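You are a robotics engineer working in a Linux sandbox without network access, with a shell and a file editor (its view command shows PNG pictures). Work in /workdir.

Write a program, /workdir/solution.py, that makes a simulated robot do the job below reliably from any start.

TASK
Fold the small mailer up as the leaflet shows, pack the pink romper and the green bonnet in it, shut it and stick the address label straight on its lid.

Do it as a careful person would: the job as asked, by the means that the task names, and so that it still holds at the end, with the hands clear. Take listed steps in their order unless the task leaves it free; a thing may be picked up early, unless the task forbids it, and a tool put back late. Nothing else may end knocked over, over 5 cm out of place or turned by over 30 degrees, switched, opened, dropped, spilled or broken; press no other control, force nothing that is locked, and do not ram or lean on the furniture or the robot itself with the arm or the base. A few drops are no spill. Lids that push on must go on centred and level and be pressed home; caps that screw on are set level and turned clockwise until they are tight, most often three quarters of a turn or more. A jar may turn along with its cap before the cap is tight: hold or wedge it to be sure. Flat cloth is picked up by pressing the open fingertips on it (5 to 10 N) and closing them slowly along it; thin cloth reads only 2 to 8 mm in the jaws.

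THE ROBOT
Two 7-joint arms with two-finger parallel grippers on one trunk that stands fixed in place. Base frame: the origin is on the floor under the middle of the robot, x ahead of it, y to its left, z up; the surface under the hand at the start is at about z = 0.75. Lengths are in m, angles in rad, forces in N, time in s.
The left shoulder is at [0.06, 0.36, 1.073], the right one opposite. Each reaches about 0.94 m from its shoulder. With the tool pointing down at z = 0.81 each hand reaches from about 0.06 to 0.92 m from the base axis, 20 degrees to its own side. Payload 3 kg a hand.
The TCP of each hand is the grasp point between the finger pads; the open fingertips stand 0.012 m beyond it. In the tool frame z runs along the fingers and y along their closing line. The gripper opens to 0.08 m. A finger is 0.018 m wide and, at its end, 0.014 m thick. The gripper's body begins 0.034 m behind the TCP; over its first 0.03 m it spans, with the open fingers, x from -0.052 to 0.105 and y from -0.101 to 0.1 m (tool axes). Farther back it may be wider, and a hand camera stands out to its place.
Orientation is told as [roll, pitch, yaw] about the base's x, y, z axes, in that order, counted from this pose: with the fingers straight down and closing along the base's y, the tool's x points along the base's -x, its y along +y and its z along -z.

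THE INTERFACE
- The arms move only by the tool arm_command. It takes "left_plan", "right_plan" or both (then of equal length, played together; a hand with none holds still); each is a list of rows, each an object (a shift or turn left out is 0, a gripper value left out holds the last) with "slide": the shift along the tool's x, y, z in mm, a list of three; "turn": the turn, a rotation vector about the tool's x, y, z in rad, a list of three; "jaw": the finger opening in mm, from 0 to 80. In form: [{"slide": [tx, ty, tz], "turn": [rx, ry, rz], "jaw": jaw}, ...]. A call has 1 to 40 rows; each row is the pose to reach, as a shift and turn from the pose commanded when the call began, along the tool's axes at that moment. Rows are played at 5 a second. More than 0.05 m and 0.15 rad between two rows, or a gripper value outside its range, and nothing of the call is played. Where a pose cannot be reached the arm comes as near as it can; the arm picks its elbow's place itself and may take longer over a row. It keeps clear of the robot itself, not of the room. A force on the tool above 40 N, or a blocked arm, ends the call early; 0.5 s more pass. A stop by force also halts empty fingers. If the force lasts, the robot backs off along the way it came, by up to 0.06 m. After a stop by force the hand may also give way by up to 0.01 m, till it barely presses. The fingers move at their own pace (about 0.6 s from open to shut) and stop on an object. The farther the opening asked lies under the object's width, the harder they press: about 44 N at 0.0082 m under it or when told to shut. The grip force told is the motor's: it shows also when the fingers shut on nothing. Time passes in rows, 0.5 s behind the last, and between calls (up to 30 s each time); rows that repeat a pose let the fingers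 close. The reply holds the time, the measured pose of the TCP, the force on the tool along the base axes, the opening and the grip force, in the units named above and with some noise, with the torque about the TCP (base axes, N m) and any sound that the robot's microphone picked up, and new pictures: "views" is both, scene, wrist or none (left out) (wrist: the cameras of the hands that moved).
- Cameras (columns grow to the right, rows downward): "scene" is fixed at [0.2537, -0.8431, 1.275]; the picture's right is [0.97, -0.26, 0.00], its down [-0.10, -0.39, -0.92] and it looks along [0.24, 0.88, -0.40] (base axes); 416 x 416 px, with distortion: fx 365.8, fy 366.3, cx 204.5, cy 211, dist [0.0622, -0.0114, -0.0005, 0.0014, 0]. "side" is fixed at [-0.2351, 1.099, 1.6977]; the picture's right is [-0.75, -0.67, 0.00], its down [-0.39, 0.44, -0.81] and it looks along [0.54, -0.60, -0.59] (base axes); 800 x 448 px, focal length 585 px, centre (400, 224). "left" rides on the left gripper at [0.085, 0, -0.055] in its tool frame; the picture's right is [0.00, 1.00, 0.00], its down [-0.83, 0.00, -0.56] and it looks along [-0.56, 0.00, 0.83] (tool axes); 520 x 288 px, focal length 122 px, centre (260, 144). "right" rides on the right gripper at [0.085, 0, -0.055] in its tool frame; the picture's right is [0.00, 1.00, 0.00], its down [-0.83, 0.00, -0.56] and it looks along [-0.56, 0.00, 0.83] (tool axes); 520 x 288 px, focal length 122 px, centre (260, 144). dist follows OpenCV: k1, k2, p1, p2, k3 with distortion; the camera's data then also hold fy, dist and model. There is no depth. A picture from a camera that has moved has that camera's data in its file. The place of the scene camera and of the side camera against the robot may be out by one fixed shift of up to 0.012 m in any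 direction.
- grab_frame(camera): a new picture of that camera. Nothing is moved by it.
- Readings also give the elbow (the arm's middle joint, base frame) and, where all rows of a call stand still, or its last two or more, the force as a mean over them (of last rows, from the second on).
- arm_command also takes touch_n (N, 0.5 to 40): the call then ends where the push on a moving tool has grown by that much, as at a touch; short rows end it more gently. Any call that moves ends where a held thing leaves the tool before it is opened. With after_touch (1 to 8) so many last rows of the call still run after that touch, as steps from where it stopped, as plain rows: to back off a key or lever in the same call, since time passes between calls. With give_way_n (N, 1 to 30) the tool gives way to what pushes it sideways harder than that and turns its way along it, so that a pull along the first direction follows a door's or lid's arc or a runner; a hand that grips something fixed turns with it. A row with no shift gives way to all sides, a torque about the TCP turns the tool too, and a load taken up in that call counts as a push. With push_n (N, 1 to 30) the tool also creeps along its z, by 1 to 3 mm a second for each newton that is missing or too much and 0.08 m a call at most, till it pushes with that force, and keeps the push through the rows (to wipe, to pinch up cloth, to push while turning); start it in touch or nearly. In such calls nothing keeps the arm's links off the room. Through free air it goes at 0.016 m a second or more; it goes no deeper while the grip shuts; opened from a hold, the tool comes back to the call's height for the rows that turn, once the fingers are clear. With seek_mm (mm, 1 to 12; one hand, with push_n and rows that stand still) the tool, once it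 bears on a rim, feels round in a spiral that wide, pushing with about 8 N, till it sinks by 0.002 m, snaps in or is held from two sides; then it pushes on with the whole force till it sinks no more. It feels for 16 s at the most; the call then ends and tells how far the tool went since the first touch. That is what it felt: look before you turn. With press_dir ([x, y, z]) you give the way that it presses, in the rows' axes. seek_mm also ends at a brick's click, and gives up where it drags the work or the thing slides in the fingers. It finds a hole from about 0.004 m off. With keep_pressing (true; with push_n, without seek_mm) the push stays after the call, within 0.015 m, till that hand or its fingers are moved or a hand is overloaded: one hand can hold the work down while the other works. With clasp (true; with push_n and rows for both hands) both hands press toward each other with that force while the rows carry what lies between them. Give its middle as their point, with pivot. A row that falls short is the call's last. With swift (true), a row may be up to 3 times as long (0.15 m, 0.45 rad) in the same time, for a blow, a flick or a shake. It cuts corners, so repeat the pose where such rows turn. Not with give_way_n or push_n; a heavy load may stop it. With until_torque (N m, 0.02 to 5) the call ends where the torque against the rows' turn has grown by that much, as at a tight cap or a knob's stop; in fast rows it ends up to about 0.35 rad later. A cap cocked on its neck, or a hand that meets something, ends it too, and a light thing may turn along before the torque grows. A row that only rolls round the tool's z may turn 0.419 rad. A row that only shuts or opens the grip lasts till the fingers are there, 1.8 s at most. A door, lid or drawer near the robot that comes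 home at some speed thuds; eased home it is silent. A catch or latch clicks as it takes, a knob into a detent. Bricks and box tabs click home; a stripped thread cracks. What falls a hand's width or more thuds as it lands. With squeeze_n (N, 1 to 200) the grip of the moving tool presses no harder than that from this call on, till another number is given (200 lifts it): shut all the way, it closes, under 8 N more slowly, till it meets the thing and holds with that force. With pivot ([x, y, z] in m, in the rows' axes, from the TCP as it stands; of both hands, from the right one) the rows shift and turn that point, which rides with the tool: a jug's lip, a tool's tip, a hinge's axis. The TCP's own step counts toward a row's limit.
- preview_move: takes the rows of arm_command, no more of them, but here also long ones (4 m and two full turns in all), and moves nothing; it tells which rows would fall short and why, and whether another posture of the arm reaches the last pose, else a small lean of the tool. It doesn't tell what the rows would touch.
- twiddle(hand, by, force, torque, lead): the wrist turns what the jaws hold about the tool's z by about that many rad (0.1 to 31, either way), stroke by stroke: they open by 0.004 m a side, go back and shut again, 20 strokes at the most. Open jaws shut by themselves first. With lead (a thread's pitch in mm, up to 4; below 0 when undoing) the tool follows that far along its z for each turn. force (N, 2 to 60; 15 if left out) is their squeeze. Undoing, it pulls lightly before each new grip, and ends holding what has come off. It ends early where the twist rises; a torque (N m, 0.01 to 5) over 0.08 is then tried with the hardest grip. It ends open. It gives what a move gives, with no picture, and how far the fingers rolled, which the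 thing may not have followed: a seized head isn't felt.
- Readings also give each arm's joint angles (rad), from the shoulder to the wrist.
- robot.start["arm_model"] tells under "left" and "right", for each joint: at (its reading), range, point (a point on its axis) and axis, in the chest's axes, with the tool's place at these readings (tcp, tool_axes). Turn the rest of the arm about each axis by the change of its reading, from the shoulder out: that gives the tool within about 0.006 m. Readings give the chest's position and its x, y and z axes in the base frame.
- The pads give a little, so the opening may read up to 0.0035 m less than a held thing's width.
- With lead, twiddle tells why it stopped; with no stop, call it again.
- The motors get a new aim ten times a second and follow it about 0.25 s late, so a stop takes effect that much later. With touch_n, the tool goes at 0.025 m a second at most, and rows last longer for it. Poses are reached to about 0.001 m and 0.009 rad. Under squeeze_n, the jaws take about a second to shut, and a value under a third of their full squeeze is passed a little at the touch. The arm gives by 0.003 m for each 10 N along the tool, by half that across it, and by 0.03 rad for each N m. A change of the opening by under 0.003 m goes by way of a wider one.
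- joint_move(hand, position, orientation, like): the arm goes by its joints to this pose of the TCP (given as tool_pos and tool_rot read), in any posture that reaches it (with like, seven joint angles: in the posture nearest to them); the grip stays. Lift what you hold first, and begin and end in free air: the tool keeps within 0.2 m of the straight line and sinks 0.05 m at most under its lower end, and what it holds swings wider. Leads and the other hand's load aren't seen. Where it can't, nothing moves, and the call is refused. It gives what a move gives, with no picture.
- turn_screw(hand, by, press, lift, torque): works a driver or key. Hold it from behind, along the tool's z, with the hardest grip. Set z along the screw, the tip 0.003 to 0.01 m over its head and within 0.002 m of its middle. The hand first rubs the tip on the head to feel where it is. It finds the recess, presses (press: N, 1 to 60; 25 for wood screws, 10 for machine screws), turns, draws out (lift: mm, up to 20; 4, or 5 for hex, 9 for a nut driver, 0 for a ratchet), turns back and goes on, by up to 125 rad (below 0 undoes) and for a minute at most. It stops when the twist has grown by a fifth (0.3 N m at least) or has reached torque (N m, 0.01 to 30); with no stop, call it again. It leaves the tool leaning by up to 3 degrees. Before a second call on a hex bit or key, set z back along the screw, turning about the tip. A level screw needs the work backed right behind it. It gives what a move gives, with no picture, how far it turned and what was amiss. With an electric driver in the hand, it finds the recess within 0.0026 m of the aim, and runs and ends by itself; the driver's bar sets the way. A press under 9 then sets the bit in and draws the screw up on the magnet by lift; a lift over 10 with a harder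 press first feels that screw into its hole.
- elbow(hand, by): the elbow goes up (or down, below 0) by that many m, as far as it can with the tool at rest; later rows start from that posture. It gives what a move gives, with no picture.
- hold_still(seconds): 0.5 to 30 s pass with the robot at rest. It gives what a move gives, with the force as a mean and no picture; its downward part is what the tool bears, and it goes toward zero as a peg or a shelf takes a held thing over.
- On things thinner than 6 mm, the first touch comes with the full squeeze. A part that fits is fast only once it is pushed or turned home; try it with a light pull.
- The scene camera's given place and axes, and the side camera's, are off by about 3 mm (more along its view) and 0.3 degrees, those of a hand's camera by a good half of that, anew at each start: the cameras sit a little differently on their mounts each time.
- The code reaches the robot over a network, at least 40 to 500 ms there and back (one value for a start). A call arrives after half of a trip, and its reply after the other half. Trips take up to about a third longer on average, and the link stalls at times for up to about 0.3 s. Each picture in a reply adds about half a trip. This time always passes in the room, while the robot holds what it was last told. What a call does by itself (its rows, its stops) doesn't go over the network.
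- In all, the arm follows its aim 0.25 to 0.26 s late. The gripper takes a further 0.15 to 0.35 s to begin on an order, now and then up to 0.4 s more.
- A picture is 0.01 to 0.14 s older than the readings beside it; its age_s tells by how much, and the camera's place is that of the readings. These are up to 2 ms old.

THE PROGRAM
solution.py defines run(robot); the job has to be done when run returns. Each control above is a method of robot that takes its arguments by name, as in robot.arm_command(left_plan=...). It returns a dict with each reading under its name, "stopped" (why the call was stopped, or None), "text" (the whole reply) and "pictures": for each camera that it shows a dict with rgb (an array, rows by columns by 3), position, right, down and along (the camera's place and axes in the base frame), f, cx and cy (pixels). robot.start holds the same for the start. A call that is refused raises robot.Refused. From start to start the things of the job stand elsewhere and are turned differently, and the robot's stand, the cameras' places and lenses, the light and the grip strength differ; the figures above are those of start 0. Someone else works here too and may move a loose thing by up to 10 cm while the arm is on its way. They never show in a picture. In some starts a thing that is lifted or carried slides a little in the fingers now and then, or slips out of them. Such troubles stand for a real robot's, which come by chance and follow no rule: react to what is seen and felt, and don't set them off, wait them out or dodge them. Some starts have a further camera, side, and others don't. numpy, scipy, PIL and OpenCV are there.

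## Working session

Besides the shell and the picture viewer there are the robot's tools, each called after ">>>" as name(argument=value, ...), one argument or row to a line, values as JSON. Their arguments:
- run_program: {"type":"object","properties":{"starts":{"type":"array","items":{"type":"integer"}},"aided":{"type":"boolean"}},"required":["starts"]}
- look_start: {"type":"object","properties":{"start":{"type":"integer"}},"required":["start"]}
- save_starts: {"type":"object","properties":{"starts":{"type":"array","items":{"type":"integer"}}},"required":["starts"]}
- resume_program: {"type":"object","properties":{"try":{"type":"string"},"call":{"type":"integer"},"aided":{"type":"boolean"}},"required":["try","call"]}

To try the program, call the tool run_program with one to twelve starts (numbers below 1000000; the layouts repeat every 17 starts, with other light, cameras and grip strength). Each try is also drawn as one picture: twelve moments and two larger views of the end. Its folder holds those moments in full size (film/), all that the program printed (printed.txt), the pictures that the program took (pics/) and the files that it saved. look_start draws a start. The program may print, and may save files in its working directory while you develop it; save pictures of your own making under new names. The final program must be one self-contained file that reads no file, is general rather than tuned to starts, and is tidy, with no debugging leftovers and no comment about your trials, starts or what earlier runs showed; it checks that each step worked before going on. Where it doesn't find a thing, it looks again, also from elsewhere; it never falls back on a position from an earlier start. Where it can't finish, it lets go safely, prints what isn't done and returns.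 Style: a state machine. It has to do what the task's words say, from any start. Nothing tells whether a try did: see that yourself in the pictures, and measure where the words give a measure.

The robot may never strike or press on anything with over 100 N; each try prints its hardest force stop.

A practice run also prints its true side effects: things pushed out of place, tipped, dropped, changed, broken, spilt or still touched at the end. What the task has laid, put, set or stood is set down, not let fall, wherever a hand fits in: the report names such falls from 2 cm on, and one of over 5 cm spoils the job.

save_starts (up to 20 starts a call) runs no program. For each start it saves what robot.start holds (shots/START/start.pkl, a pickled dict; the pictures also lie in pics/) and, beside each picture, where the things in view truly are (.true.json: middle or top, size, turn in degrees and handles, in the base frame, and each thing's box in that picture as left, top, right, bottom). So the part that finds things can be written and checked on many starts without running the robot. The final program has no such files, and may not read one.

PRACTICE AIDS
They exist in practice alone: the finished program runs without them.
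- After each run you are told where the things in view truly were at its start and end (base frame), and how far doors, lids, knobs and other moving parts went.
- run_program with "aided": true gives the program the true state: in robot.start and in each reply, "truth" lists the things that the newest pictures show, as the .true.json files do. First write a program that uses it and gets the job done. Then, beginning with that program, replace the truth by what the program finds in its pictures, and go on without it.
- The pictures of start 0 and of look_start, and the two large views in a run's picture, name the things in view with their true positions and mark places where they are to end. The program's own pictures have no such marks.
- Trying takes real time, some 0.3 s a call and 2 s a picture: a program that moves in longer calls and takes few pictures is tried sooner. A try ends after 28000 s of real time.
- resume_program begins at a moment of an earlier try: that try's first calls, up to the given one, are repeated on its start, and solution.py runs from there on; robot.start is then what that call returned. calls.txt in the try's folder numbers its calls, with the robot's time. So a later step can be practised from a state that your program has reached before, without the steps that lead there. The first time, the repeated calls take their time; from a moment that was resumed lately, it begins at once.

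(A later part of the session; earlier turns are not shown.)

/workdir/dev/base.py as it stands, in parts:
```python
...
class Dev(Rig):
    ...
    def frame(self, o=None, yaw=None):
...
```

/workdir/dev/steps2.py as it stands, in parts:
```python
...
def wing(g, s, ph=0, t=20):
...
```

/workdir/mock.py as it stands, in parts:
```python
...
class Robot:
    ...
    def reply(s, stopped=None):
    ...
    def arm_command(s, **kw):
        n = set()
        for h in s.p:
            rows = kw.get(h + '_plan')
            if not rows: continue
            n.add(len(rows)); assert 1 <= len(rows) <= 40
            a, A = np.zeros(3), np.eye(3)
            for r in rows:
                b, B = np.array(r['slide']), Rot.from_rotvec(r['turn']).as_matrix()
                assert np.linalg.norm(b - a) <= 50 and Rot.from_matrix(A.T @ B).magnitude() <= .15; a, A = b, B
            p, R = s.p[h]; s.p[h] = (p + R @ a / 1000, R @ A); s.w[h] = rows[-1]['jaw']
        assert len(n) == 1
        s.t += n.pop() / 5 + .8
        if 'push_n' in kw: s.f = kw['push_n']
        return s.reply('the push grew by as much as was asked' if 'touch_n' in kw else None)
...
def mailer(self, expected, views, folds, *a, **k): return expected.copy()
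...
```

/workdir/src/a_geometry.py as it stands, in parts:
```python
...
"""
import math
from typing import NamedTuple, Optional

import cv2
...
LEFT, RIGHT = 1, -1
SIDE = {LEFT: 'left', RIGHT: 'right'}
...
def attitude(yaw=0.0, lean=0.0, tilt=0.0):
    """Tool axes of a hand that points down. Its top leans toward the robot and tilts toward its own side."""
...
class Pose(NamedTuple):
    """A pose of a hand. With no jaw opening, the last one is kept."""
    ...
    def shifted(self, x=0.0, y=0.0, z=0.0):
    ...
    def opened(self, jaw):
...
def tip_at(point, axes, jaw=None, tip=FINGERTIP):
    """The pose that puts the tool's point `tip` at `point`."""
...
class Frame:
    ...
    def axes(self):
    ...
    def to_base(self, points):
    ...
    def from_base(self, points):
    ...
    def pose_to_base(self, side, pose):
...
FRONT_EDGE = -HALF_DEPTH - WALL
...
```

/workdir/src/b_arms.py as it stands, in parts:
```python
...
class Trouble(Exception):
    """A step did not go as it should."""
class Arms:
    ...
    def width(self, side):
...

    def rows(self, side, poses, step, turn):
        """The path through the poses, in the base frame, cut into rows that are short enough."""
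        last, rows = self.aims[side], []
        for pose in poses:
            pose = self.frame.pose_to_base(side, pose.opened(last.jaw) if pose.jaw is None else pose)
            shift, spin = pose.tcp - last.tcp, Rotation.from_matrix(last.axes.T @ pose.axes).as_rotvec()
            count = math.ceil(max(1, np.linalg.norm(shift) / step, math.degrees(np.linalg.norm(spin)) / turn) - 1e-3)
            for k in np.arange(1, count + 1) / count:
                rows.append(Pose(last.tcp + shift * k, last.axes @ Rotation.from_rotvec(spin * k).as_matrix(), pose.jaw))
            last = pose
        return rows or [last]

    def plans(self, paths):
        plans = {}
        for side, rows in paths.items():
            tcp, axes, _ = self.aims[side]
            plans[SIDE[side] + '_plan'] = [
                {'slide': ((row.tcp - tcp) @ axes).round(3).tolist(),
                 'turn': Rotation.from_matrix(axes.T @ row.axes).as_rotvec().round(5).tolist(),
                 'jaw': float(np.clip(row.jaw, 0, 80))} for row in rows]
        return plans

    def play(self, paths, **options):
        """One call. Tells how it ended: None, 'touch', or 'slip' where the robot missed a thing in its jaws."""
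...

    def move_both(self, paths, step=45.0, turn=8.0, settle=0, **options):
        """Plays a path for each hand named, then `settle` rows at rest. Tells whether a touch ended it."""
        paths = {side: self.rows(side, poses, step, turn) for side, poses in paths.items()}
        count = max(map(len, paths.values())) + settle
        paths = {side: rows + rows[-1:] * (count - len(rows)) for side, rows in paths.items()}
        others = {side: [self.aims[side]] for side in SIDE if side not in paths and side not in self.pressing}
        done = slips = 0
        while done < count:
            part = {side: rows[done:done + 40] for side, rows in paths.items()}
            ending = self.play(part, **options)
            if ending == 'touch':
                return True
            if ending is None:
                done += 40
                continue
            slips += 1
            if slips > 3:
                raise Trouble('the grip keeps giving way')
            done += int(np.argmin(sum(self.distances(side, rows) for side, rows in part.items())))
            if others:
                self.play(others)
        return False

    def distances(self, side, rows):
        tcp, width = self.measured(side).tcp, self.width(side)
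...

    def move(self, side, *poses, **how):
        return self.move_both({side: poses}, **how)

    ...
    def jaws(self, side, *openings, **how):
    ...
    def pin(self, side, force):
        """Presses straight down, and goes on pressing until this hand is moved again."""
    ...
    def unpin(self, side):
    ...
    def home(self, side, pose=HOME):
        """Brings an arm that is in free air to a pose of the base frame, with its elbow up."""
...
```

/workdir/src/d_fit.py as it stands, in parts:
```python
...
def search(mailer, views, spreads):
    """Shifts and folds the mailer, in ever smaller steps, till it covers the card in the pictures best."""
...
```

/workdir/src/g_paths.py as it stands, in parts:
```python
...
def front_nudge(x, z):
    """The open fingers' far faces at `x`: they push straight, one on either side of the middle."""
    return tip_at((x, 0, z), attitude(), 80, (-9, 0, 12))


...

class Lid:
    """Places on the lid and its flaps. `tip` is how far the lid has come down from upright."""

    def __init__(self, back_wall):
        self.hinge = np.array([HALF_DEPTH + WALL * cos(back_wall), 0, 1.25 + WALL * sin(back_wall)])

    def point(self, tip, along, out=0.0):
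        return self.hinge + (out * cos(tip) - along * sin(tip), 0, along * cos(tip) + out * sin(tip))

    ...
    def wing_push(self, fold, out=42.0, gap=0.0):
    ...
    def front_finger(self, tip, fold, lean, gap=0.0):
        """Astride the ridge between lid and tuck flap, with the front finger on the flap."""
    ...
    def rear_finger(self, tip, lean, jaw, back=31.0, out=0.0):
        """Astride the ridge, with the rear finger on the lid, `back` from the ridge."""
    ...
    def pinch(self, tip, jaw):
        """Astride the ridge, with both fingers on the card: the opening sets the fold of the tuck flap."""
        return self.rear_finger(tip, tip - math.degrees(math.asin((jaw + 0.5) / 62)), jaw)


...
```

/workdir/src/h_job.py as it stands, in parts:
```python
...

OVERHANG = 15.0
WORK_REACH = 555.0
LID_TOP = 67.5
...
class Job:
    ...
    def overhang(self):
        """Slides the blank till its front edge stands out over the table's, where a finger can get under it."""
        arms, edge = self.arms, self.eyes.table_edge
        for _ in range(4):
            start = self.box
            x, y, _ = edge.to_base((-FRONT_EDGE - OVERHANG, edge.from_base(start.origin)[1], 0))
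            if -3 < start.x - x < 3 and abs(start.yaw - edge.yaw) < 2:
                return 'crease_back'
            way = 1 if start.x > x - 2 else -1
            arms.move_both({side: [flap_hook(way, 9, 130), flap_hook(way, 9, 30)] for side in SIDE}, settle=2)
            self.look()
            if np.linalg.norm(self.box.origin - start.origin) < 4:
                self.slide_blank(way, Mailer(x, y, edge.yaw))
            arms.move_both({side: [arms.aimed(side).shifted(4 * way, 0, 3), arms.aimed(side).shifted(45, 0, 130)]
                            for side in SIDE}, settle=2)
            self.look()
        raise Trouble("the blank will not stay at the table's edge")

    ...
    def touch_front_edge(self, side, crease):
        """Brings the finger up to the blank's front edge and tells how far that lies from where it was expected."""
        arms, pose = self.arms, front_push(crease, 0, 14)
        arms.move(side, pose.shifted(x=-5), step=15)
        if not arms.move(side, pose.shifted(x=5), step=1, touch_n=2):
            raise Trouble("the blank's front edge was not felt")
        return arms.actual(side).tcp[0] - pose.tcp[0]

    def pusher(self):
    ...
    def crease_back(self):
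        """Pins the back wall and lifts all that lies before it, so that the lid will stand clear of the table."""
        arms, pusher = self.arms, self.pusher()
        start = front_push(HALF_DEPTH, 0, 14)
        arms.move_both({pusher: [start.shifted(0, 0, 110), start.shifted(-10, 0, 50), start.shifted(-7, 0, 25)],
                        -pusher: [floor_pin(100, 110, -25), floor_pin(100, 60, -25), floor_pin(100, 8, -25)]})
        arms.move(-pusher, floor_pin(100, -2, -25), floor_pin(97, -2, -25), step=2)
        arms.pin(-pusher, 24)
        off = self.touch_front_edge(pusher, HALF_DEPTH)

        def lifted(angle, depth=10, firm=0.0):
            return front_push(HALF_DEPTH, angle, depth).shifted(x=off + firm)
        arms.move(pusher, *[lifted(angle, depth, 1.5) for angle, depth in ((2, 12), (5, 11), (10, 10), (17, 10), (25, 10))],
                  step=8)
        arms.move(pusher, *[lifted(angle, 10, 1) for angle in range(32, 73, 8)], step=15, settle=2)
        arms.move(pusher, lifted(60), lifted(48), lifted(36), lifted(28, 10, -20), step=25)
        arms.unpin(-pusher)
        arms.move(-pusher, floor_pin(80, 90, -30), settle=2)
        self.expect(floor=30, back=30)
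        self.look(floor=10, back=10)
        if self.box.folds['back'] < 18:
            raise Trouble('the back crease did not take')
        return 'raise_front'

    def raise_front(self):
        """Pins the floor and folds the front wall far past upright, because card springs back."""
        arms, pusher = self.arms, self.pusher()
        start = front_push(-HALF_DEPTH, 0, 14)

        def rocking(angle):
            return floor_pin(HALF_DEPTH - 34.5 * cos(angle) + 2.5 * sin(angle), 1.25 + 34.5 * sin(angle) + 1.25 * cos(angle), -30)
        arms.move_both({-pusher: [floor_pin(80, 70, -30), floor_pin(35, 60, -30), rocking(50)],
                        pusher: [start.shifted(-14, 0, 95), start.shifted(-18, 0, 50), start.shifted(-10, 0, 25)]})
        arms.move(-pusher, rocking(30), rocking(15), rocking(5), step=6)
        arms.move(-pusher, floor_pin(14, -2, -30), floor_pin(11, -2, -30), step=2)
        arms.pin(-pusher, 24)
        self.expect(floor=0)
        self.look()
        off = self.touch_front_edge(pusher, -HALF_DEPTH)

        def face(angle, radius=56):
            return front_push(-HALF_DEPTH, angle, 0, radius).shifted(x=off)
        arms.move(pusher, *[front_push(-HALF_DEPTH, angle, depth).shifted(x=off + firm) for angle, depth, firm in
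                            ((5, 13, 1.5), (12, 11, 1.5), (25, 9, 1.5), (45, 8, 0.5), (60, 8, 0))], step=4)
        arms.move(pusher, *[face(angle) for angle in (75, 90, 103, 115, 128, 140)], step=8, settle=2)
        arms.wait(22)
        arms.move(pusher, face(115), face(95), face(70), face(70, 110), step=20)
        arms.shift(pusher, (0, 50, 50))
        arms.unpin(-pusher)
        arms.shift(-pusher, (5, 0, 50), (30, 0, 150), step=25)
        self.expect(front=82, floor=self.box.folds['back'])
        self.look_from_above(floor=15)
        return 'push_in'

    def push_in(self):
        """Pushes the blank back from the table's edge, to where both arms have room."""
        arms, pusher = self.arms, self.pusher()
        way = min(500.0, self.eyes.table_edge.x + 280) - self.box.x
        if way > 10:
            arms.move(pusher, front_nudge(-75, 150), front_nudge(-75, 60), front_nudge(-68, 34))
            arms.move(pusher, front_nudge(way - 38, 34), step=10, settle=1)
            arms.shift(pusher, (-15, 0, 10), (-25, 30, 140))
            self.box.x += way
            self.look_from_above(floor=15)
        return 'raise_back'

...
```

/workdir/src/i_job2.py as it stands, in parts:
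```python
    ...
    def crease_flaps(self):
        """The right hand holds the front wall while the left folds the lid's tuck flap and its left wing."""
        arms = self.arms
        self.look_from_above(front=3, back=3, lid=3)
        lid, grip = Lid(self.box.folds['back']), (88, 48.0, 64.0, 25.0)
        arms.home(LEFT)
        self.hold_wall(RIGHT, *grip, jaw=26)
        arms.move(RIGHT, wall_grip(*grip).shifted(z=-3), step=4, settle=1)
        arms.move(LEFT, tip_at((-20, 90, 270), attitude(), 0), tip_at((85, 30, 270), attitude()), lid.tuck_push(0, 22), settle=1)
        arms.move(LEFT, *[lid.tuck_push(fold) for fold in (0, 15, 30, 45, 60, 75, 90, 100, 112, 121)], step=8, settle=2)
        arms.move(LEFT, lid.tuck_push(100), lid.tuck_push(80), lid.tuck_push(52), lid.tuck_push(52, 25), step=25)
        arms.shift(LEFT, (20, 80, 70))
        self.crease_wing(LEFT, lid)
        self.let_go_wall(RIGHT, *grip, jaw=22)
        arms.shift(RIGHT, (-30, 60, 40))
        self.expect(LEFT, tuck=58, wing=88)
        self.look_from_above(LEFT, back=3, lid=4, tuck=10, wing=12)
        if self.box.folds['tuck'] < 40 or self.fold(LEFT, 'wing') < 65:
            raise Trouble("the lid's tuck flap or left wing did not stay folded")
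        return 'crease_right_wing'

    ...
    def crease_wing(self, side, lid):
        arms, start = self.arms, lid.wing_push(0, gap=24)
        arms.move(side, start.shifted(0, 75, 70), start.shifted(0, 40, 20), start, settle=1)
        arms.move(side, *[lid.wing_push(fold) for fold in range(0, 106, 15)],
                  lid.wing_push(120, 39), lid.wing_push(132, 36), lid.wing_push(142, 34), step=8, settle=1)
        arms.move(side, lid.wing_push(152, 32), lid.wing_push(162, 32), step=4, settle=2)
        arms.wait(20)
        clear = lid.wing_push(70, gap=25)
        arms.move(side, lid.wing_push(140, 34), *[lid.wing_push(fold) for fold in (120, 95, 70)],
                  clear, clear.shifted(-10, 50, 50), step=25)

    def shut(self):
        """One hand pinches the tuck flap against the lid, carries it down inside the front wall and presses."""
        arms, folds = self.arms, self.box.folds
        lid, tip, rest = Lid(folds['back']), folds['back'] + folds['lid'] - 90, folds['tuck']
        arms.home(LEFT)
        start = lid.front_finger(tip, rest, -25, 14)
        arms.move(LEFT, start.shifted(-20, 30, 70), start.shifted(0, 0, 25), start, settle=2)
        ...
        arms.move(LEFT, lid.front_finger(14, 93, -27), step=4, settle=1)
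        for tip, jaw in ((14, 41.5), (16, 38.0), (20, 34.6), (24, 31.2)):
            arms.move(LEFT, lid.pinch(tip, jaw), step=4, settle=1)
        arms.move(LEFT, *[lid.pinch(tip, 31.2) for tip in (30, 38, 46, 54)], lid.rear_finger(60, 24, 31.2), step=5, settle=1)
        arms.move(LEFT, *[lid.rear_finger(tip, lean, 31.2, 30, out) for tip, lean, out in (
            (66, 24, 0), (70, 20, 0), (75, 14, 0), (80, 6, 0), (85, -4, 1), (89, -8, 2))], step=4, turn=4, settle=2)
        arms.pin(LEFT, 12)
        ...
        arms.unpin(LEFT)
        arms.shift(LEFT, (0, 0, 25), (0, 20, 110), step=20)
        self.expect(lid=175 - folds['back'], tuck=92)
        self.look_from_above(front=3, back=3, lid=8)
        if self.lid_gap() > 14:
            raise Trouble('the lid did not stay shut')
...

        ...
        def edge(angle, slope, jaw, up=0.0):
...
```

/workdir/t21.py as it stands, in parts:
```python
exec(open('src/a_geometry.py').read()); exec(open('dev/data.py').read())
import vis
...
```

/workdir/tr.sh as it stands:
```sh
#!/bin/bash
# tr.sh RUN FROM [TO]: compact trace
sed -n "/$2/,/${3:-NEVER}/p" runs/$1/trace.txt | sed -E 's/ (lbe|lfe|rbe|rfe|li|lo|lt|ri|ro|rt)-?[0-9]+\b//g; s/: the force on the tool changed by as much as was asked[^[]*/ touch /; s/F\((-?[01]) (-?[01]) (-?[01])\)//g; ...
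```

```bash
cd /workdir; python3 - <<'E'
import re
def sub(f, a, b, n=1):
    s = open(f).read(); assert s.count(a) >= 1, (f, a); open(f, 'w').write(s.replace(a, b) if n == 0 else s.replace(a, b, n))
f = 'src/b_arms.py'
s = open(f).read()
a = s.index('    def rows(self'); b = s.index('    def plans(')
s = s[:a] + '''    def rows(self, side, poses, step, turn):
        """The path through poses of the base frame, cut into rows that are short enough."""
        last, rows = self.aims[side], []
        for pose in poses:
            jaw = last.jaw if pose.jaw is None else pose.jaw
            shift, spin = pose.tcp - last.tcp, Rotation.from_matrix(last.axes.T @ pose.axes).as_rotvec()
            count = math.ceil(max(1, np.linalg.norm(shift) / step, math.degrees(np.linalg.norm(spin)) / turn) - 1e-3)
            for k in np.arange(1, count + 1) / count:
                rows.append(Pose(last.tcp + shift * k, last.axes @ Rotation.from_rotvec(spin * k).as_matrix(), jaw))
            last = pose.opened(jaw)
        return rows or [last]

''' + s[b:]
a = s.index('    def move_both(self'); b = s.index('    def move(self')
s = s[:a] + '''    def move_both(self, paths, step=45.0, turn=8.0, settle=0, **options):
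        """Plays a path for each hand named, then `settle` rows at rest. Tells whether a touch ended it."""
        paths = {side: [self.frame.pose_to_base(side, pose) for pose in poses] for side, poses in paths.items()}
        others = {side: [self.aims[side]] for side in SIDE if side not in paths and side not in self.pressing}
        slips = 0
        while any(paths.values()):
            paths = {side: self.rows(side, poses, step, turn) for side, poses in paths.items()}
            count, settle = max(map(len, paths.values())) + settle, 0
            paths = {side: rows + rows[-1:] * (count - len(rows)) for side, rows in paths.items()}
            ending, done = self.play({side: rows[:40] for side, rows in paths.items()}, **options), 40
            if ending == 'touch':
                return True
            if ending == 'slip':
                slips += 1
                if slips > 5:
                    raise Trouble('the grip keeps giving way')
                row = re.search(r'row (\\d+)', self.reply['stopped'])
                done = min(int(row[1]) if row else 40, count) - 1
                if others:
                    self.play(others)
            paths = {side: rows[done:] for side, rows in paths.items()}
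        return False

''' + s[b:]
open(f, 'w').write(s)
sub('src/a_geometry.py', 'import math\n', 'import math\nimport re\n')
f = 'src/g_paths.py'
sub(f, '''    """The open fingers' far faces at `x`: they push straight, one on either side of the middle."""
    return tip_at((x, 0, z), attitude(), 80, (-9, 0, 12))''', '''    """The open fingers' far corners at `x`: they push straight, one on either side of the middle."""
    return tip_at((x, 0, z), attitude(lean=15), 80, (-9, 0, 12))''')
sub(f, '''class Lid:''', '''def side_pin(z):
    """The far finger's end on the side wall, clear of the lid's wing. The other finger hangs free."""
    return tip_at((-5, 104.5, z), attitude(-90, 0, 20), 80, (-3.5, 47, 12))


class Lid:''')
f = 'src/h_job.py'
sub(f, 'OVERHANG = 15.0\n', 'FINGER_ROOM = 189.0     # nearer than this, a finger below the table top meets the robot\n')
sub(f, '''            x, y, _ = edge.to_base((-FRONT_EDGE - OVERHANG, edge.from_base(start.origin)[1], 0))
            if -3 < start.x - x < 3 and''', '''            along = edge.from_base(start.origin)[1]
            room = edge.to_base((0, along + 105 * self.pusher(), 0))[0] - FINGER_ROOM
            x, y, _ = edge.to_base((-FRONT_EDGE - np.clip(room, 10, 15), along, 0))
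            if abs(start.x - x) < 2.5 and''')
sub(f, 'arms.move(side, pose.shifted(x=-5), step=15)', 'arms.move(side, pose.shifted(x=-4), step=15)')
sub(f, 'start.shifted(-10, 0, 50), start.shifted(-7, 0, 25)]', 'start.shifted(-14, 0, 50), start.shifted(-14, 0, 25)]')
sub(f, 'start.shifted(-18, 0, 50), start.shifted(-10, 0, 25)]', 'start.shifted(-18, 0, 50), start.shifted(-14, 0, 25)]')
sub(f, '''            arms.move(pusher, front_nudge(-75, 150), front_nudge(-75, 60), front_nudge(-68, 34))
            arms.move(pusher, front_nudge(way - 38, 34), step=10, settle=1)''', '''            arms.move(pusher, front_nudge(-70, 150), front_nudge(-70, 80), front_nudge(-60, 54))
            arms.move(pusher, front_nudge(way - 36, 54), step=10, settle=1)''')
f = 'src/i_job2.py'
sub(f, 'arms.move(side, lid.wing_push(152, 32), lid.wing_push(162, 32), step=4, settle=2)', 'arms.move(side, lid.wing_push(153, 32), step=4, settle=2)')
sub(f, '''        """One hand pinches the tuck flap against the lid, carries it down inside the front wall and presses."""''',
 '''        """The right hand pins the mailer. The left pinches the tuck flap, carries it down inside and presses."""''')
sub(f, '''        arms.home(LEFT)
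        start = lid.front_finger(tip, rest, -25, 14)''', '''        arms.home(LEFT)
        arms.home(RIGHT)
        arms.move(RIGHT, side_pin(190).shifted(-20, 50), side_pin(110).shifted(y=20), side_pin(78), settle=2)
        arms.move(RIGHT, side_pin(67), step=3)
        arms.pin(RIGHT, 24)
        start = lid.front_finger(tip, rest, -25, 14)''')
sub(f, '''        arms.shift(LEFT, (0, 0, 25), (0, 20, 110), step=20)
''', '''        arms.shift(LEFT, (0, 0, 25), (0, 20, 110), step=20)
        arms.unpin(RIGHT)
        arms.shift(RIGHT, (0, 20, 30), (0, 50, 110))
''')
E
python3 build.py resume=065_start9:shut && python3 mock.py 9; tail -3 /tmp/mock/trace.txt | cut -c1-200
```

```text
065_start9 shut call 311 t 662.1
TROUBLE crease_back 25 the right hand found nothing to press on
END crease_back t=33 wall=1
25 t33 crease_back:1097  R(88.8 -45.0 1.8)F(0 0 0)w80.0 | heard: click
!! TROUBLE the right hand found nothing to press on
   
```

```bash
cd /workdir; python3 - <<'E'
f='src/b_arms.py'; s=open(f).read()
s=s.replace('''        paths = {side: [self.frame.pose_to_base(side, pose) for pose in poses] for side, poses in paths.items()}
''','''        paths = {side: [self.frame.pose_to_base(side, pose) for pose in poses] or [self.aims[side]]
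                 for side, poses in paths.items()}
''').replace('        return rows or [last]\n','        return rows\n')
open(f,'w').write(s)
E
python3 build.py resume=065_start9:shut && python3 mock.py 9; tail -3 /tmp/mock/trace.txt | cut -c1-200
```

```text
065_start9 shut call 311 t 662.1
END rub_label t=839 wall=3
368 t839 look_from_above:994  L(-20.0 190.0 215.0)F(0 0 9)w2.5 R(-20.0 -190.0 215.0)F(0 0 9)w2.5 | heard: click
   LOOK 369 0.0s (555.0 -48.5 0.0) mis 0.867 LID86
   LABEL got [1 1 1] true None
```

>>> resume_program(
  try="065_start9",
  call=311,
  aided=true,
)

```text
start 9: the program ran to its end; ended at 698 s after 19 calls; force stops 0; side effects: order box lid is still touched; order box flap is still touched; order box right side is still touched; order box right roll is still touched; picture: runs/067_start9/film.png
truly, at the start (base frame, m): small mailer middle [0.488, -0.049, 0.751], turned -91.0 degrees; pink romper middle [0.526, 0.274, 0.758], turned 7.0 degrees; small mailer inside top [0.492, -0.049, 0.753], turned -91.0 degrees; green bonnet middle [0.495, 0.393, 0.759], turned 9.0 degrees; address label middle [0.458, -0.452, 0.825], turned -81.0 degrees; small mailer left inner wall middle [0.492, 0.158, 0.751], turned to -0.0 degrees (shut 90.0, open 0.0); small mailer left wall top middle [0.491, 0.123, 0.751], turned to -0.0 degrees (shut 90.0, open 0.0); small mailer left outer wall middle [0.49, 0.087, 0.751], turned to -0.0 degrees (shut 90.0, open 0.0); small mailer left back ear middle [0.57, 0.071, 0.751], turned to 0.0 degrees (shut 90.0, open 0.0); small mailer right back ear middle [0.565, -0.171, 0.751], turned to 0.0 degrees (shut 90.0, open 0.0); small mailer right lid wing middle [0.646, -0.167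, 0.751], turned to 0.0 degrees (shut 90.0, open 0.0); small mailer left front ear middle [0.411, 0.074, 0.751], turned to -0.0 degrees (shut 90.0, open 0.0); small mailer right wall top middle [0.485, -0.221, 0.751], turned to -0.0 degrees (shut 90.0, open 0.0); small mailer right inner wall middle [0.484, -0.256, 0.751], turned to -0.0 degrees (shut 90.0, open 0.0); small mailer right outer wall middle [0.485, -0.185, 0.751], turned to -0.0 degrees (shut 90.0, open 0.0); small mailer left lid wing middle [0.65, 0.064, 0.751], turned to 0.0 degrees (shut 90.0, open 0.0)
truly, at the end (base frame, m): small mailer middle [0.55, -0.034, 0.751], turned -86.0 degrees; pink romper middle [0.548, -0.039, 0.761]; small mailer inside top [0.554, -0.034, 0.753], turned -86.0 degrees; green bonnet middle [0.546, -0.027, 0.773]; address label middle [0.458, -0.452, 0.825], turned -81.0 degrees; small mailer tuck flap middle [0.53, -0.036, 0.861], turned to 125.7 degrees (shut 90.0, open 0.0); small mailer lid middle [0.567, -0.033, 0.853], turned to 38.1 degrees (shut 90.0, open 0.0); small mailer right wall top middle [0.558, -0.134, 0.817], turned to 83.0 degrees (shut 90.0, open 0.0); small mailer right lid wing middle [0.556, -0.124, 0.837], turned to 95.5 degrees (shut 90.0, open 0.0); small mailer right outer wall middle [0.558, -0.138, 0.784], turned to 89.6 degrees (shut 90.0, open 0.0); small mailer right inner wall middle [0.557, -0.13, 0.786], turned to 96.3 degrees (shut 90.0, open 0.0); small mailer left lid wing middle [0.543, 0.055, 0.837], turned to 95.5 degrees (shut 90.0, open 0.0); small mailer front wall middle [0.501, -0.038, 0.784], turned to 88.7 degrees (shut 90.0, open 0.0); small mailer back wall middle [0.598, -0.031, 0.784], turned to 91.2 degrees (shut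 90.0, open 0.0); small mailer left wall top middle [0.543, 0.066, 0.817], turned to 87.3 degrees (shut 90.0, open 0.0); small mailer left inner wall middle [0.543, 0.062, 0.785], turned to 92.1 degrees (shut 90.0, open 0.0)
truly, parts that move: small mailer left inner wall turns from 90 (shut) to 0 (open) degrees: -0 at the start, -0 to 92.1 on the way, 92.1 at the end; small mailer left wall top turns from 90 (shut) to 0 (open) degrees: -0 at the start, -0 to 87.9 on the way, 87.3 at the end; small mailer left outer wall turns from 90 (shut) to 0 (open) degrees: -0 at the start, -0 to 89.6 on the way, 89.6 at the end; small mailer left back ear turns from 90 (shut) to 0 (open) degrees: 0 at the start, 0 to 0 on the way, 0 at the end; small mailer right back ear turns from 90 (shut) to 0 (open) degrees: 0 at the start, 0 to 89.5 on the way, 89.4 at the end; small mailer right lid wing turns from 90 (shut) to 0 (open) degrees: 0 at the start, 0 to 162.9 on the way, 95.5 at the end; small mailer left front ear turns from 90 (shut) to 0 (open) degrees: -0 at the start, -0 to -0 on the way, -0 at the end; small mailer right wall top turns from 90 (shut) to 0 (open) degrees: -0 at the start, -0 to 83.3 on the way, 83 at the end
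TROUBLE shut 327 a hand could not reach its place
END shut t=696 wall=74
```

```bash
cd /workdir; W=330 ./tr.sh 067_start9 "== shut"; tail -8 runs/067_start9/joints.txt; ls runs/067_start9/pics | tail
```

```text
== shut call 311 t=663 wall 0
312 t665 shut:1408 joint_move l(-19.6 255.4 258.6)w0.4  [ba89 fr89 lw96 LID-1 rw97 tu61 box(552 -35 0) y2 t0]
313 t666 shut:1409 joint_move r(-40.0 -184.7 258.2)w0.0  [li92 lw96 LID-1 rw97 tu61 box(552 -35 0) y2 t0]
314 t671 shut:1410  R(-52.4 -107.8 75.8)w79.7  [ba89 fr89 lw96 LID-1 rw97 tu61 box(552 -35 0) y2 t0]
315 t672 shut:1411  R(-52.6 -108.4 66.7)F(1 1 3)w79.7  [ba89 fr89 LID-1 rw97 tu61 box(552 -35 0) y2 t0]
316 t674 shut:1412  R(-51.9 -107.9 65.0)F(-8 -1 22)w79.1  [ba89 fr89 LID-1 rw97 tu61 box(552 -35 1) y2 t0]
317 t678 shut:1414  L(54.6 -0.4 179.2)w46.3 r(-51.5 -108.1 64.9)F(-6 -1 23)w79.0  [ba89 fr89 lw96 LID-1 rw97 tu61 box(552 -35 0) y2 t0]
318 t682 shut:1415  L(20.8 -0.6 146.7)F(1 0 2)w46.6 r(-51.3 -108.0 64.9)F(-6 -0 23)w79.0  [ba91 fr89 lw96 LID9 rw97 tu86 box(553 -35 0) y2 t0]
319 t683 shut:1417  L(20.0 -0.6 139.6)F(-0 0 3)w46.6 r(-51.2 -108.1 64.7)F(-6 0 23)w79.0  [ba91 fr89 lw96 LID10 rw97 tu96 box(553 -35 0) y2 t0]
320 t684 shut:1419  L(18.2 -0.5 139.5)F(1 1 3)w42.1 r(-51.1 -108.1 64.7)F(-6 0 22)w78.9  [ba91 fr89 lw96 LID10 rw97 tu98 box(553 -35 0) y2 t0]
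321 t686 shut:1419  L(16.1 -0.5 136.3)F(1 -1 4)w37.4 r(-51.0 -108.1 64.7)F(-5 1 22)w78.9  [ba91 fr89 lw96 LID13 rw97 tu107 box(553 -35 0) y3 t0]
322 t688 shut:1419  L(13.4 -0.6 134.1)F(1 -1 5)w34.0 r(-50.9 -108.1 64.6)F(-6 -1 24)w78.9 STOP stopped in row 3 (left hand): the held thing left the tool; the commanded pose is now the measured one  [ba91 fr89 lw96 LID16 rw97 tu112 box(553 -35 0) y3 t0]
323 t689 shut:1419  L(13.4 -0.5 130.9)F(1 1 5)w38.2 r(-50.8 -108.1 64.6)F(-5 -0 23)w79.0  [ba91 fr89 lw96 LID15 rw96 tu114 box(553 -35 0) y3 t0]
324 t690 shut:1419  L(14.6 0.7 129.4)F(1 3 3)w31.2 r(-50.5 -108.1 64.6)F(-7 0 26)w79.2 STOP stopped in row 2 (left hand): the held thing left the tool; the commanded pose is now the measured one  [ba91 fr89 lw96 LID16 rw96 tu126 box(552 -35 1) y3 t0]
325 t692 shut:1419  L(11.4 0.2 126.8)F(1 2 2)w30.2 r(-50.7 -108.2 64.5)F(-3 1 24)w79.4 STOP stopped in row 3 (left hand): the held thing left the tool; the commanded pose is now the measured one  [ba91 fr89 lw96 LID19 rw96 tu128 box(551 -35 1) y4 t0]
326 t693 shut:1419  L(10.6 0.1 126.6)F(2 3 3)w30.1 r(-50.6 -108.2 64.5)F(-2 1 23)w79.4  [ba91 fr89 lw96 LID20 rw96 tu128 box(551 -35 0) y4 t0]
327 t696 shut:1420  L(-6.7 -0.3 110.8)F(-0 1 3)w30.3 r(-50.5 -108.2 64.5)F(-3 1 24)w79.5 | left hand out of reach, approached as far as the arm can: row 8 (row 8: the arm would meet the other arm; short by 0.005 m and 0.07 rad)  [ba91 fr89 lw96 LID39 rw96 tu130 box(550 -34 0) y4 t0]
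!! TROUBLE a hand could not reach its place
   ba91 fr89 lw96 LID38 rw96 tu124 box(550 -34 0) y4 t0
320 [0.377, 0.771, 0.26, 1.367, 0.119, 1.428, -0.956] [0.3113, 0.2363, 1.2448] [0.377, 0.302, 0.066, 2.429, 0.909, 0.382, -2.039] [0.2187, -0.2907, 1.3513]
321 [0.393, 0.689, 0.251, 1.508, 0.086, 1.271, -0.949] [0.2941, 0.2405, 1.2661] [0.377, 0.304, 0.066, 2.429, 0.909, 0.382, -2.039] [0.2187, -0.2907, 1.3513]
322 [0.417, 0.618, 0.236, 1.632, 0.04, 1.119, -0.916] [0.2782, 0.241, 1.2854] [0.377, 0.304, 0.066, 2.429, 0.909, 0.382, -2.039] [0.2187, -0.2907, 1.3513]
323 [0.426, 0.613, 0.23, 1.649, 0.026, 1.091, -0.911] [0.2739, 0.2431, 1.2853] [0.377, 0.304, 0.066, 2.429, 0.909, 0.382, -2.039] [0.2187, -0.2907, 1.3513]
324 [0.241, 0.635, 0.45, 1.681, -0.148, 1.047, -0.799] [0.2933, 0.2654, 1.2829] [0.375, 0.305, 0.068, 2.428, 0.911, 0.38, -2.042] [0.2187, -0.2907, 1.3513]
325 [0.26, 0.59, 0.435, 1.765, -0.195, 0.944, -0.757] [0.2815, 0.2644, 1.2911] [0.375, 0.304, 0.07, 2.429, 0.915, 0.377, -2.046] [0.2187, -0.2907, 1.3513]
326 [0.258, 0.585, 0.435, 1.773, -0.195, 0.932, -0.757] [0.2803, 0.2657, 1.2944] [0.374, 0.304, 0.07, 2.429, 0.915, 0.377, -2.046] [0.2187, -0.2907, 1.3513]
327 [0.384, 0.475, 0.316, 2.028, -0.511, 0.565, -0.443] [0.2489, 0.2534, 1.3161] [0.374, 0.304, 0.07, 2.429, 0.915, 0.377, -2.046] [0.2187, -0.2907, 1.3513]
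351_scene.json
351_scene.png
368_left.json
368_left.png
369_right.json
369_right.png
370_scene.json
370_scene.png
```

```bash
cd /workdir; sed -n 1,60p ik.py; cat > t27.py <<'E'
import importlib.util, numpy as np, itertools
spec = importlib.util.spec_from_file_location('S', '/workdir/solution.py'); S = importlib.util.module_from_spec(spec); spec.loader.exec_module(S)
def grid(a,b,c): return np.array(list(itertools.product(np.linspace(*a,9),np.linspace(*b,21),np.linspace(*c,9))))
BB=grid((-52,-32),(-18,18),(-79,-42)); PALM=np.vstack([grid((-20,20),(-101,101),(-60,-34)),grid((-32,32),(-101,101),(-105,-80))]); CAM=grid((75,116),(-25,25),(-80,-49))
for lean,tilt,x in ((0,20,2),(-15,15,-12),(-20,20,-12),(-20,20,-20),(-30,20,-20),(-25,30,-12),(-20,35,0)):
    p=S.tip_at((x,104.5,66.5),S.attitude(-90,lean,tilt),80,(-3.5,54,12)); out=[]
    for P in (BB,PALM):
        Q=p.tcp+P@p.axes.T; r=np.hypot(Q[:,0]-48,Q[:,2]-66)
        out.append(np.min(np.maximum(Q[:,1]-93,r-95)).round(1))
    Q=p.tcp+CAM@p.axes.T
    print(lean,tilt,x,out,'cam z',Q[:,2].min().round(),'y',Q[:,1].max().round(),'palm z',(p.tcp+PALM@p.axes.T)[:,2].min().round())
E
python3 t27.py
```

```text
import pickle, json
exec(open('/workdir/clear.py').read())
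class Arm:
    def __init__(s,start,h):
        m=start['arm_model'][h]; s.h=h
        J=m['joints'] if 'joints' in m else m
        s.at=np.array(J['at'] if isinstance(J,dict) else [j['at'] for j in J]); g=lambda k: np.array(J[k] if isinstance(J,dict) else [j[k] for j in J],float)
        s.rng=g('range'); s.pt=g('point'); s.ax=g('axis'); s.tcp=np.array(m['tcp']); s.R0=np.array(m['tool_axes']).T
        s.c=np.array(start['chest position']); s.C=np.array(start['chest axes']).T
        s.q0=np.array(start[h+'_joint angles'])
    def fk(s,q):
        R=np.eye(3); t=np.zeros(3); P=[];A=[]
        for i in range(7):
            P.append(R@s.pt[i]+t); A.append(R@s.ax[i])
            a=s.ax[i]; th=q[i]-s.at[i]; K=np.array([[0,-a[2],a[1]],[a[2],0,-a[0]],[-a[1],a[0],0]]); r=np.eye(3)+math.sin(th)*K+(1-math.cos(th))*K@K
            t=R@(s.pt[i]-r@s.pt[i])+t; R=R@r
        return s.C@(R@s.tcp+t)+s.c, s.C@R@s.R0, np.array(P)@s.C.T+s.c, np.array(A)@s.C.T
    def solve(s,p,R,q,it=60,centre=0.0):
        q=q.copy(); mid=s.rng.mean(1); half=(s.rng[:,1]-s.rng[:,0])/2
        for k in range(it):
            x,Rx,P,A=s.fk(q); e=np.r_[p-x,0.3*Rot.from_matrix(R@Rx.T).as_rotvec()]
            if np.linalg.norm(e)<2e-4 and k>3: break
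            J=np.vstack([np.cross(A,x-P).T,0.3*A.T]); u=(q-mid)/half
            W=np.ones(7)
            for _ in range(2):
                Jw=J*W; Ji=Jw.T@np.linalg.inv(Jw@Jw.T+1e-4*np.eye(6)); dq=W*(Ji@e)+W*((np.eye(7)-Ji@Jw)@(-centre*u**5*(k<it//2)))
                W=np.where(((q+dq>s.rng[:,1]-0.03)&(dq>0))|((q+dq<s.rng[:,0]+0.03)&(dq<0)),0.02,W)
            q=np.clip(q+dq*min(1,0.3/max(1e-9,np.abs(dq).max())),s.rng[:,0]+0.02,s.rng[:,1]-0.02)
        return q,np.linalg.norm(e)*1000
    def reach(s,p,R,q=None):
        q=s.q0 if q is None else q
        x,Rx,_,_=s.fk(q); rv=Rot.from_matrix(R@Rx.T).as_rotvec()
        for k in np.linspace(0.15,1,7): q,e=s.solve(x+(p-x)*k,Rot.from_rotvec(rv*k).as_matrix()@Rx,q,15,0.2)
        return s.solve(p,R,q,40,0.2)
    def margin(s,q): return np.minimum(q-s.rng[:,0],s.rng[:,1]-q)
def start(n): return pickle.load(open('/workdir/shots/%d/start.pkl'%n,'rb'))
def truths(n):
    T={}
    for c in ('scene','side','left','right'):
        try: T.update({t['name']:t for t in json.load(open('/workdir/shots/%d/pics/000_%s.true.json'%(n,c)))['things']})
        except FileNotFoundError: pass
    return T
_S=start(9); ARM={1:Arm(_S,'left'),-1:Arm(_S,'right')}
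LAY=[(0.285,0.1),(0.34,-0.1),(0.435,-0.05),(0.49,-0.1),(0.54,-0.05)]
def feas(tag,s,xyz,R,off=(0,0,12)):
    out=[]
    for x,y in LAY:
        p=np.array([x,y,0.75])+np.array([xyz[0],s*xyz[1],xyz[2]])/1000-R@np.array([off[0],s*off[1],off[2]])/1000
        q,e=ARM[s].reach(p,R); m=ARM[s].margin(q)
        out.append('X%.0f(q%d)'%(e,m.argmin()+1) if e>1 else 'ok%.2f(q%d)'%(m.min(),m.argmin()+1))
    print(tag,HAND[s][0],' '.join(out))
def swivel(a,q):
    _,_,P,_=a.fk(q); S,E,W=P[0],P[3],P[4]; u=(W-S)/np.linalg.norm(W-S); up=np.array([0,0,1.])-u*u[2]; up/=np.linalg.norm(up); out=np.cross(up,u)*(1 if a.h=='left' else -1)
    return math.degrees(math.atan2((E-S)@out,(E-S)@up))
def solve_sw(a,p,R,sw,q=None):
    q=np.array([-1.0,0.6,1.5,2.3,-0.6,1.0,0.3]) if q is None else q.copy()
    for k in range(60):
        x,Rx,P,A=a.fk(q); s0=swivel(a,q); e=np.r_[p-x,0.3*Rot.from_matrix(R@Rx.T).as_rotvec(),0.2*math.radians(sw-s0)]
        if np.linalg.norm(e)<1e-4: break
        J=np.vstack([np.cross(A,x-P).T,0.3*A.T,[0.2*math.radians(swivel(a,q+1e-4*d)-s0)/1e-4 for d in np.eye(7)]])
0 20 2 [np.float64(7.2), np.float64(11.7)] cam z 83.0 y 248.0 palm z 102.0
-15 15 -12 [np.float64(10.1), np.float64(3.8)] cam z 100.0 y 248.0 palm z 92.0
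-20 20 -12 [np.float64(7.5), np.float64(5.3)] cam z 89.0 y 256.0 palm z 84.0
-20 20 -20 [np.float64(13.5), np.float64(5.3)] cam z 89.0 y 256.0 palm z 84.0
-30 20 -20 [np.float64(6.9), np.float64(1.6)] cam z 89.0 y 258.0 palm z 74.0
-25 30 -12 [np.float64(8.6), np.float64(8.1)] cam z 65.0 y 266.0 palm z 74.0
-20 35 0 [np.float64(7.9), np.float64(13.6)] cam z 53.0 y 267.0 palm z 75.0
```

```bash
cd /workdir; python3 - <<'E'
def sub(f, a, b, n=1):
    s = open(f).read(); assert s.count(a) >= 1, (f, a); open(f, 'w').write(s.replace(a, b, n))
f='src/g_paths.py'
sub(f,"tip_at((-5, 104.5, z), attitude(-90, 0, 20), 80, (-3.5, 47, 12))","tip_at((-16, 104.5, z), attitude(-90, -20, 22), 80, (-3.5, 54, 12))")
sub(f,"math.asin((jaw + 0.5) / 62)","math.asin(jaw / 66.4)")
f='src/b_arms.py'
sub(f,'''            tcp, axes, _ = self.aims[side]
            plans[SIDE[side] + '_plan'] = [
                {'slide': ((row.tcp - tcp) @ axes).round(3).tolist(),
                 'turn': Rotation.from_matrix(axes.T @ row.axes).as_rotvec().round(5).tolist(),
                 'jaw': float(np.clip(row.jaw, 0, 80))} for row in rows]''','''            tcp, axes, jaw = self.aims[side]
            held = all(row.jaw == jaw > 0 for row in rows) and abs(self.width(side) - jaw) < 3
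            plans[SIDE[side] + '_plan'] = [
                {'slide': ((row.tcp - tcp) @ axes).round(3).tolist(),
                 'turn': Rotation.from_matrix(axes.T @ row.axes).as_rotvec().round(5).tolist(),
                 **({} if held else {'jaw': float(np.clip(row.jaw, 0, 80))})} for row in rows]''')
f='src/i_job2.py'
sub(f,"lid, tip, rest = Lid(folds['back']), folds['back'] + folds['lid'] - 90, folds['tuck']","lid, tip, rest = Lid(91), folds['back'] + folds['lid'] - 90, folds['tuck']")
sub(f,'''        for tip, jaw in ((14, 41.5), (16, 38.0), (20, 34.6), (24, 31.2)):
            arms.move(LEFT, lid.pinch(tip, jaw), step=4, settle=1)
        arms.move(LEFT, *[lid.pinch(tip, 31.2) for tip in (30, 38, 46, 54)], lid.rear_finger(60, 24, 31.2), step=5, settle=1)
        arms.move(LEFT, *[lid.rear_finger(tip, lean, 31.2, 30, out) for tip, lean, out in (''','''        arms.move(LEFT, lid.pinch(18, 35).opened(46), step=4, settle=1)
        arms.jaws(LEFT, 35, settle=1)
        arms.move(LEFT, *[lid.pinch(tip, 35) for tip in (24, 30, 38, 46, 54)], lid.rear_finger(60, 24, 35), step=5, settle=1)
        arms.move(LEFT, *[lid.rear_finger(tip, lean, 35, 30, out) for tip, lean, out in (''')
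sub('mock.py',"s.w[h] = rows[-1]['jaw']","s.w[h] = rows[-1].get('jaw', s.w[h])")
E
python3 build.py resume=065_start9:shut && python3 mock.py 9
```

```text
065_start9 shut call 311 t 662.1
END rub_label t=837 wall=3
```

>>> resume_program(
  try="065_start9",
  call=311,
  aided=true,
)

```text
start 9: the program ran to its end; ended at 829 s after 81 calls; force stops 0; side effects: none; picture: runs/068_start9/film.png
truly, at the start (base frame, m): small mailer middle [0.488, -0.049, 0.751], turned -91.0 degrees; pink romper middle [0.526, 0.274, 0.758], turned 7.0 degrees; small mailer inside top [0.492, -0.049, 0.753], turned -91.0 degrees; green bonnet middle [0.495, 0.393, 0.759], turned 9.0 degrees; address label middle [0.458, -0.452, 0.825], turned -81.0 degrees; small mailer left inner wall middle [0.492, 0.158, 0.751], turned to -0.0 degrees (shut 90.0, open 0.0); small mailer left wall top middle [0.491, 0.123, 0.751], turned to -0.0 degrees (shut 90.0, open 0.0); small mailer left outer wall middle [0.49, 0.087, 0.751], turned to -0.0 degrees (shut 90.0, open 0.0); small mailer left back ear middle [0.57, 0.071, 0.751], turned to 0.0 degrees (shut 90.0, open 0.0); small mailer right back ear middle [0.565, -0.171, 0.751], turned to 0.0 degrees (shut 90.0, open 0.0); small mailer right lid wing middle [0.646, -0.167, 0.751], turned to 0.0 degrees (shut 90.0, open 0.0); small mailer left front ear middle [0.411, 0.074, 0.751], turned to -0.0 degrees (shut 90.0, open 0.0); small mailer right wall top middle [0.485, -0.221, 0.751], turned to -0.0 degrees (shut 90.0, open 0.0); small mailer right inner wall middle [0.484, -0.256, 0.751], turned to -0.0 degrees (shut 90.0, open 0.0); small mailer right outer wall middle [0.485, -0.185, 0.751], turned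 to -0.0 degrees (shut 90.0, open 0.0); small mailer left lid wing middle [0.65, 0.064, 0.751], turned to 0.0 degrees (shut 90.0, open 0.0)
truly, at the end (base frame, m): small mailer middle [0.552, -0.031, 0.751], turned -86.0 degrees; pink romper middle [0.551, -0.035, 0.761]; small mailer inside top [0.556, -0.031, 0.753], turned -86.0 degrees; green bonnet middle [0.549, -0.023, 0.773]; address label middle [0.553, -0.033, 0.816], turned -84.0 degrees; small mailer right wall top middle [0.559, -0.131, 0.817], turned to 83.0 degrees (shut 90.0, open 0.0); small mailer left wall top middle [0.546, 0.069, 0.817], turned to 87.3 degrees (shut 90.0, open 0.0); small mailer right outer wall middle [0.559, -0.134, 0.784], turned to 89.6 degrees (shut 90.0, open 0.0); small mailer right lid wing middle [0.561, -0.121, 0.791], turned to 94.4 degrees (shut 90.0, open 0.0); small mailer right inner wall middle [0.558, -0.127, 0.786], turned to 96.4 degrees (shut 90.0, open 0.0); small mailer left outer wall middle [0.546, 0.072, 0.784], turned to 89.6 degrees (shut 90.0, open 0.0); small mailer left lid wing middle [0.55, 0.059, 0.791], turned to 94.3 degrees (shut 90.0, open 0.0); small mailer left inner wall middle [0.546, 0.065, 0.785], turned to 92.1 degrees (shut 90.0, open 0.0); small mailer lid middle [0.554, -0.031, 0.814], turned to 92.6 degrees (shut 90.0, open 0.0); small mailer front wall middle [0.503, -0.034, 0.784], turned to 88.0 degrees (shut 90.0, open 0.0); small mailer tuck flap middle [0.507, -0.034, 0.783], turned to 86.8 degrees (shut 90.0, open 0.0)
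truly, parts that move: small mailer left inner wall turns from 90 (shut) to 0 (open) degrees: -0 at the start, -0 to 92.1 on the way, 92.1 at the end; small mailer left wall top turns from 90 (shut) to 0 (open) degrees: -0 at the start, -0 to 87.4 on the way, 87.3 at the end; small mailer left outer wall turns from 90 (shut) to 0 (open) degrees: -0 at the start, -0 to 89.6 on the way, 89.6 at the end; small mailer left back ear turns from 90 (shut) to 0 (open) degrees: 0 at the start, 0 to 0 on the way, 0 at the end; small mailer right back ear turns from 90 (shut) to 0 (open) degrees: 0 at the start, 0 to 0 on the way, 0 at the end; small mailer right lid wing turns from 90 (shut) to 0 (open) degrees: 0 at the start, 0 to 96.7 on the way, 94.4 at the end; small mailer left front ear turns from 90 (shut) to 0 (open) degrees: -0 at the start, -0 to -0 on the way, -0 at the end; small mailer right wall top turns from 90 (shut) to 0 (open) degrees: -0 at the start, -0 to 83 on the way, 83 at the end
END rub_label t=827 wall=317
```

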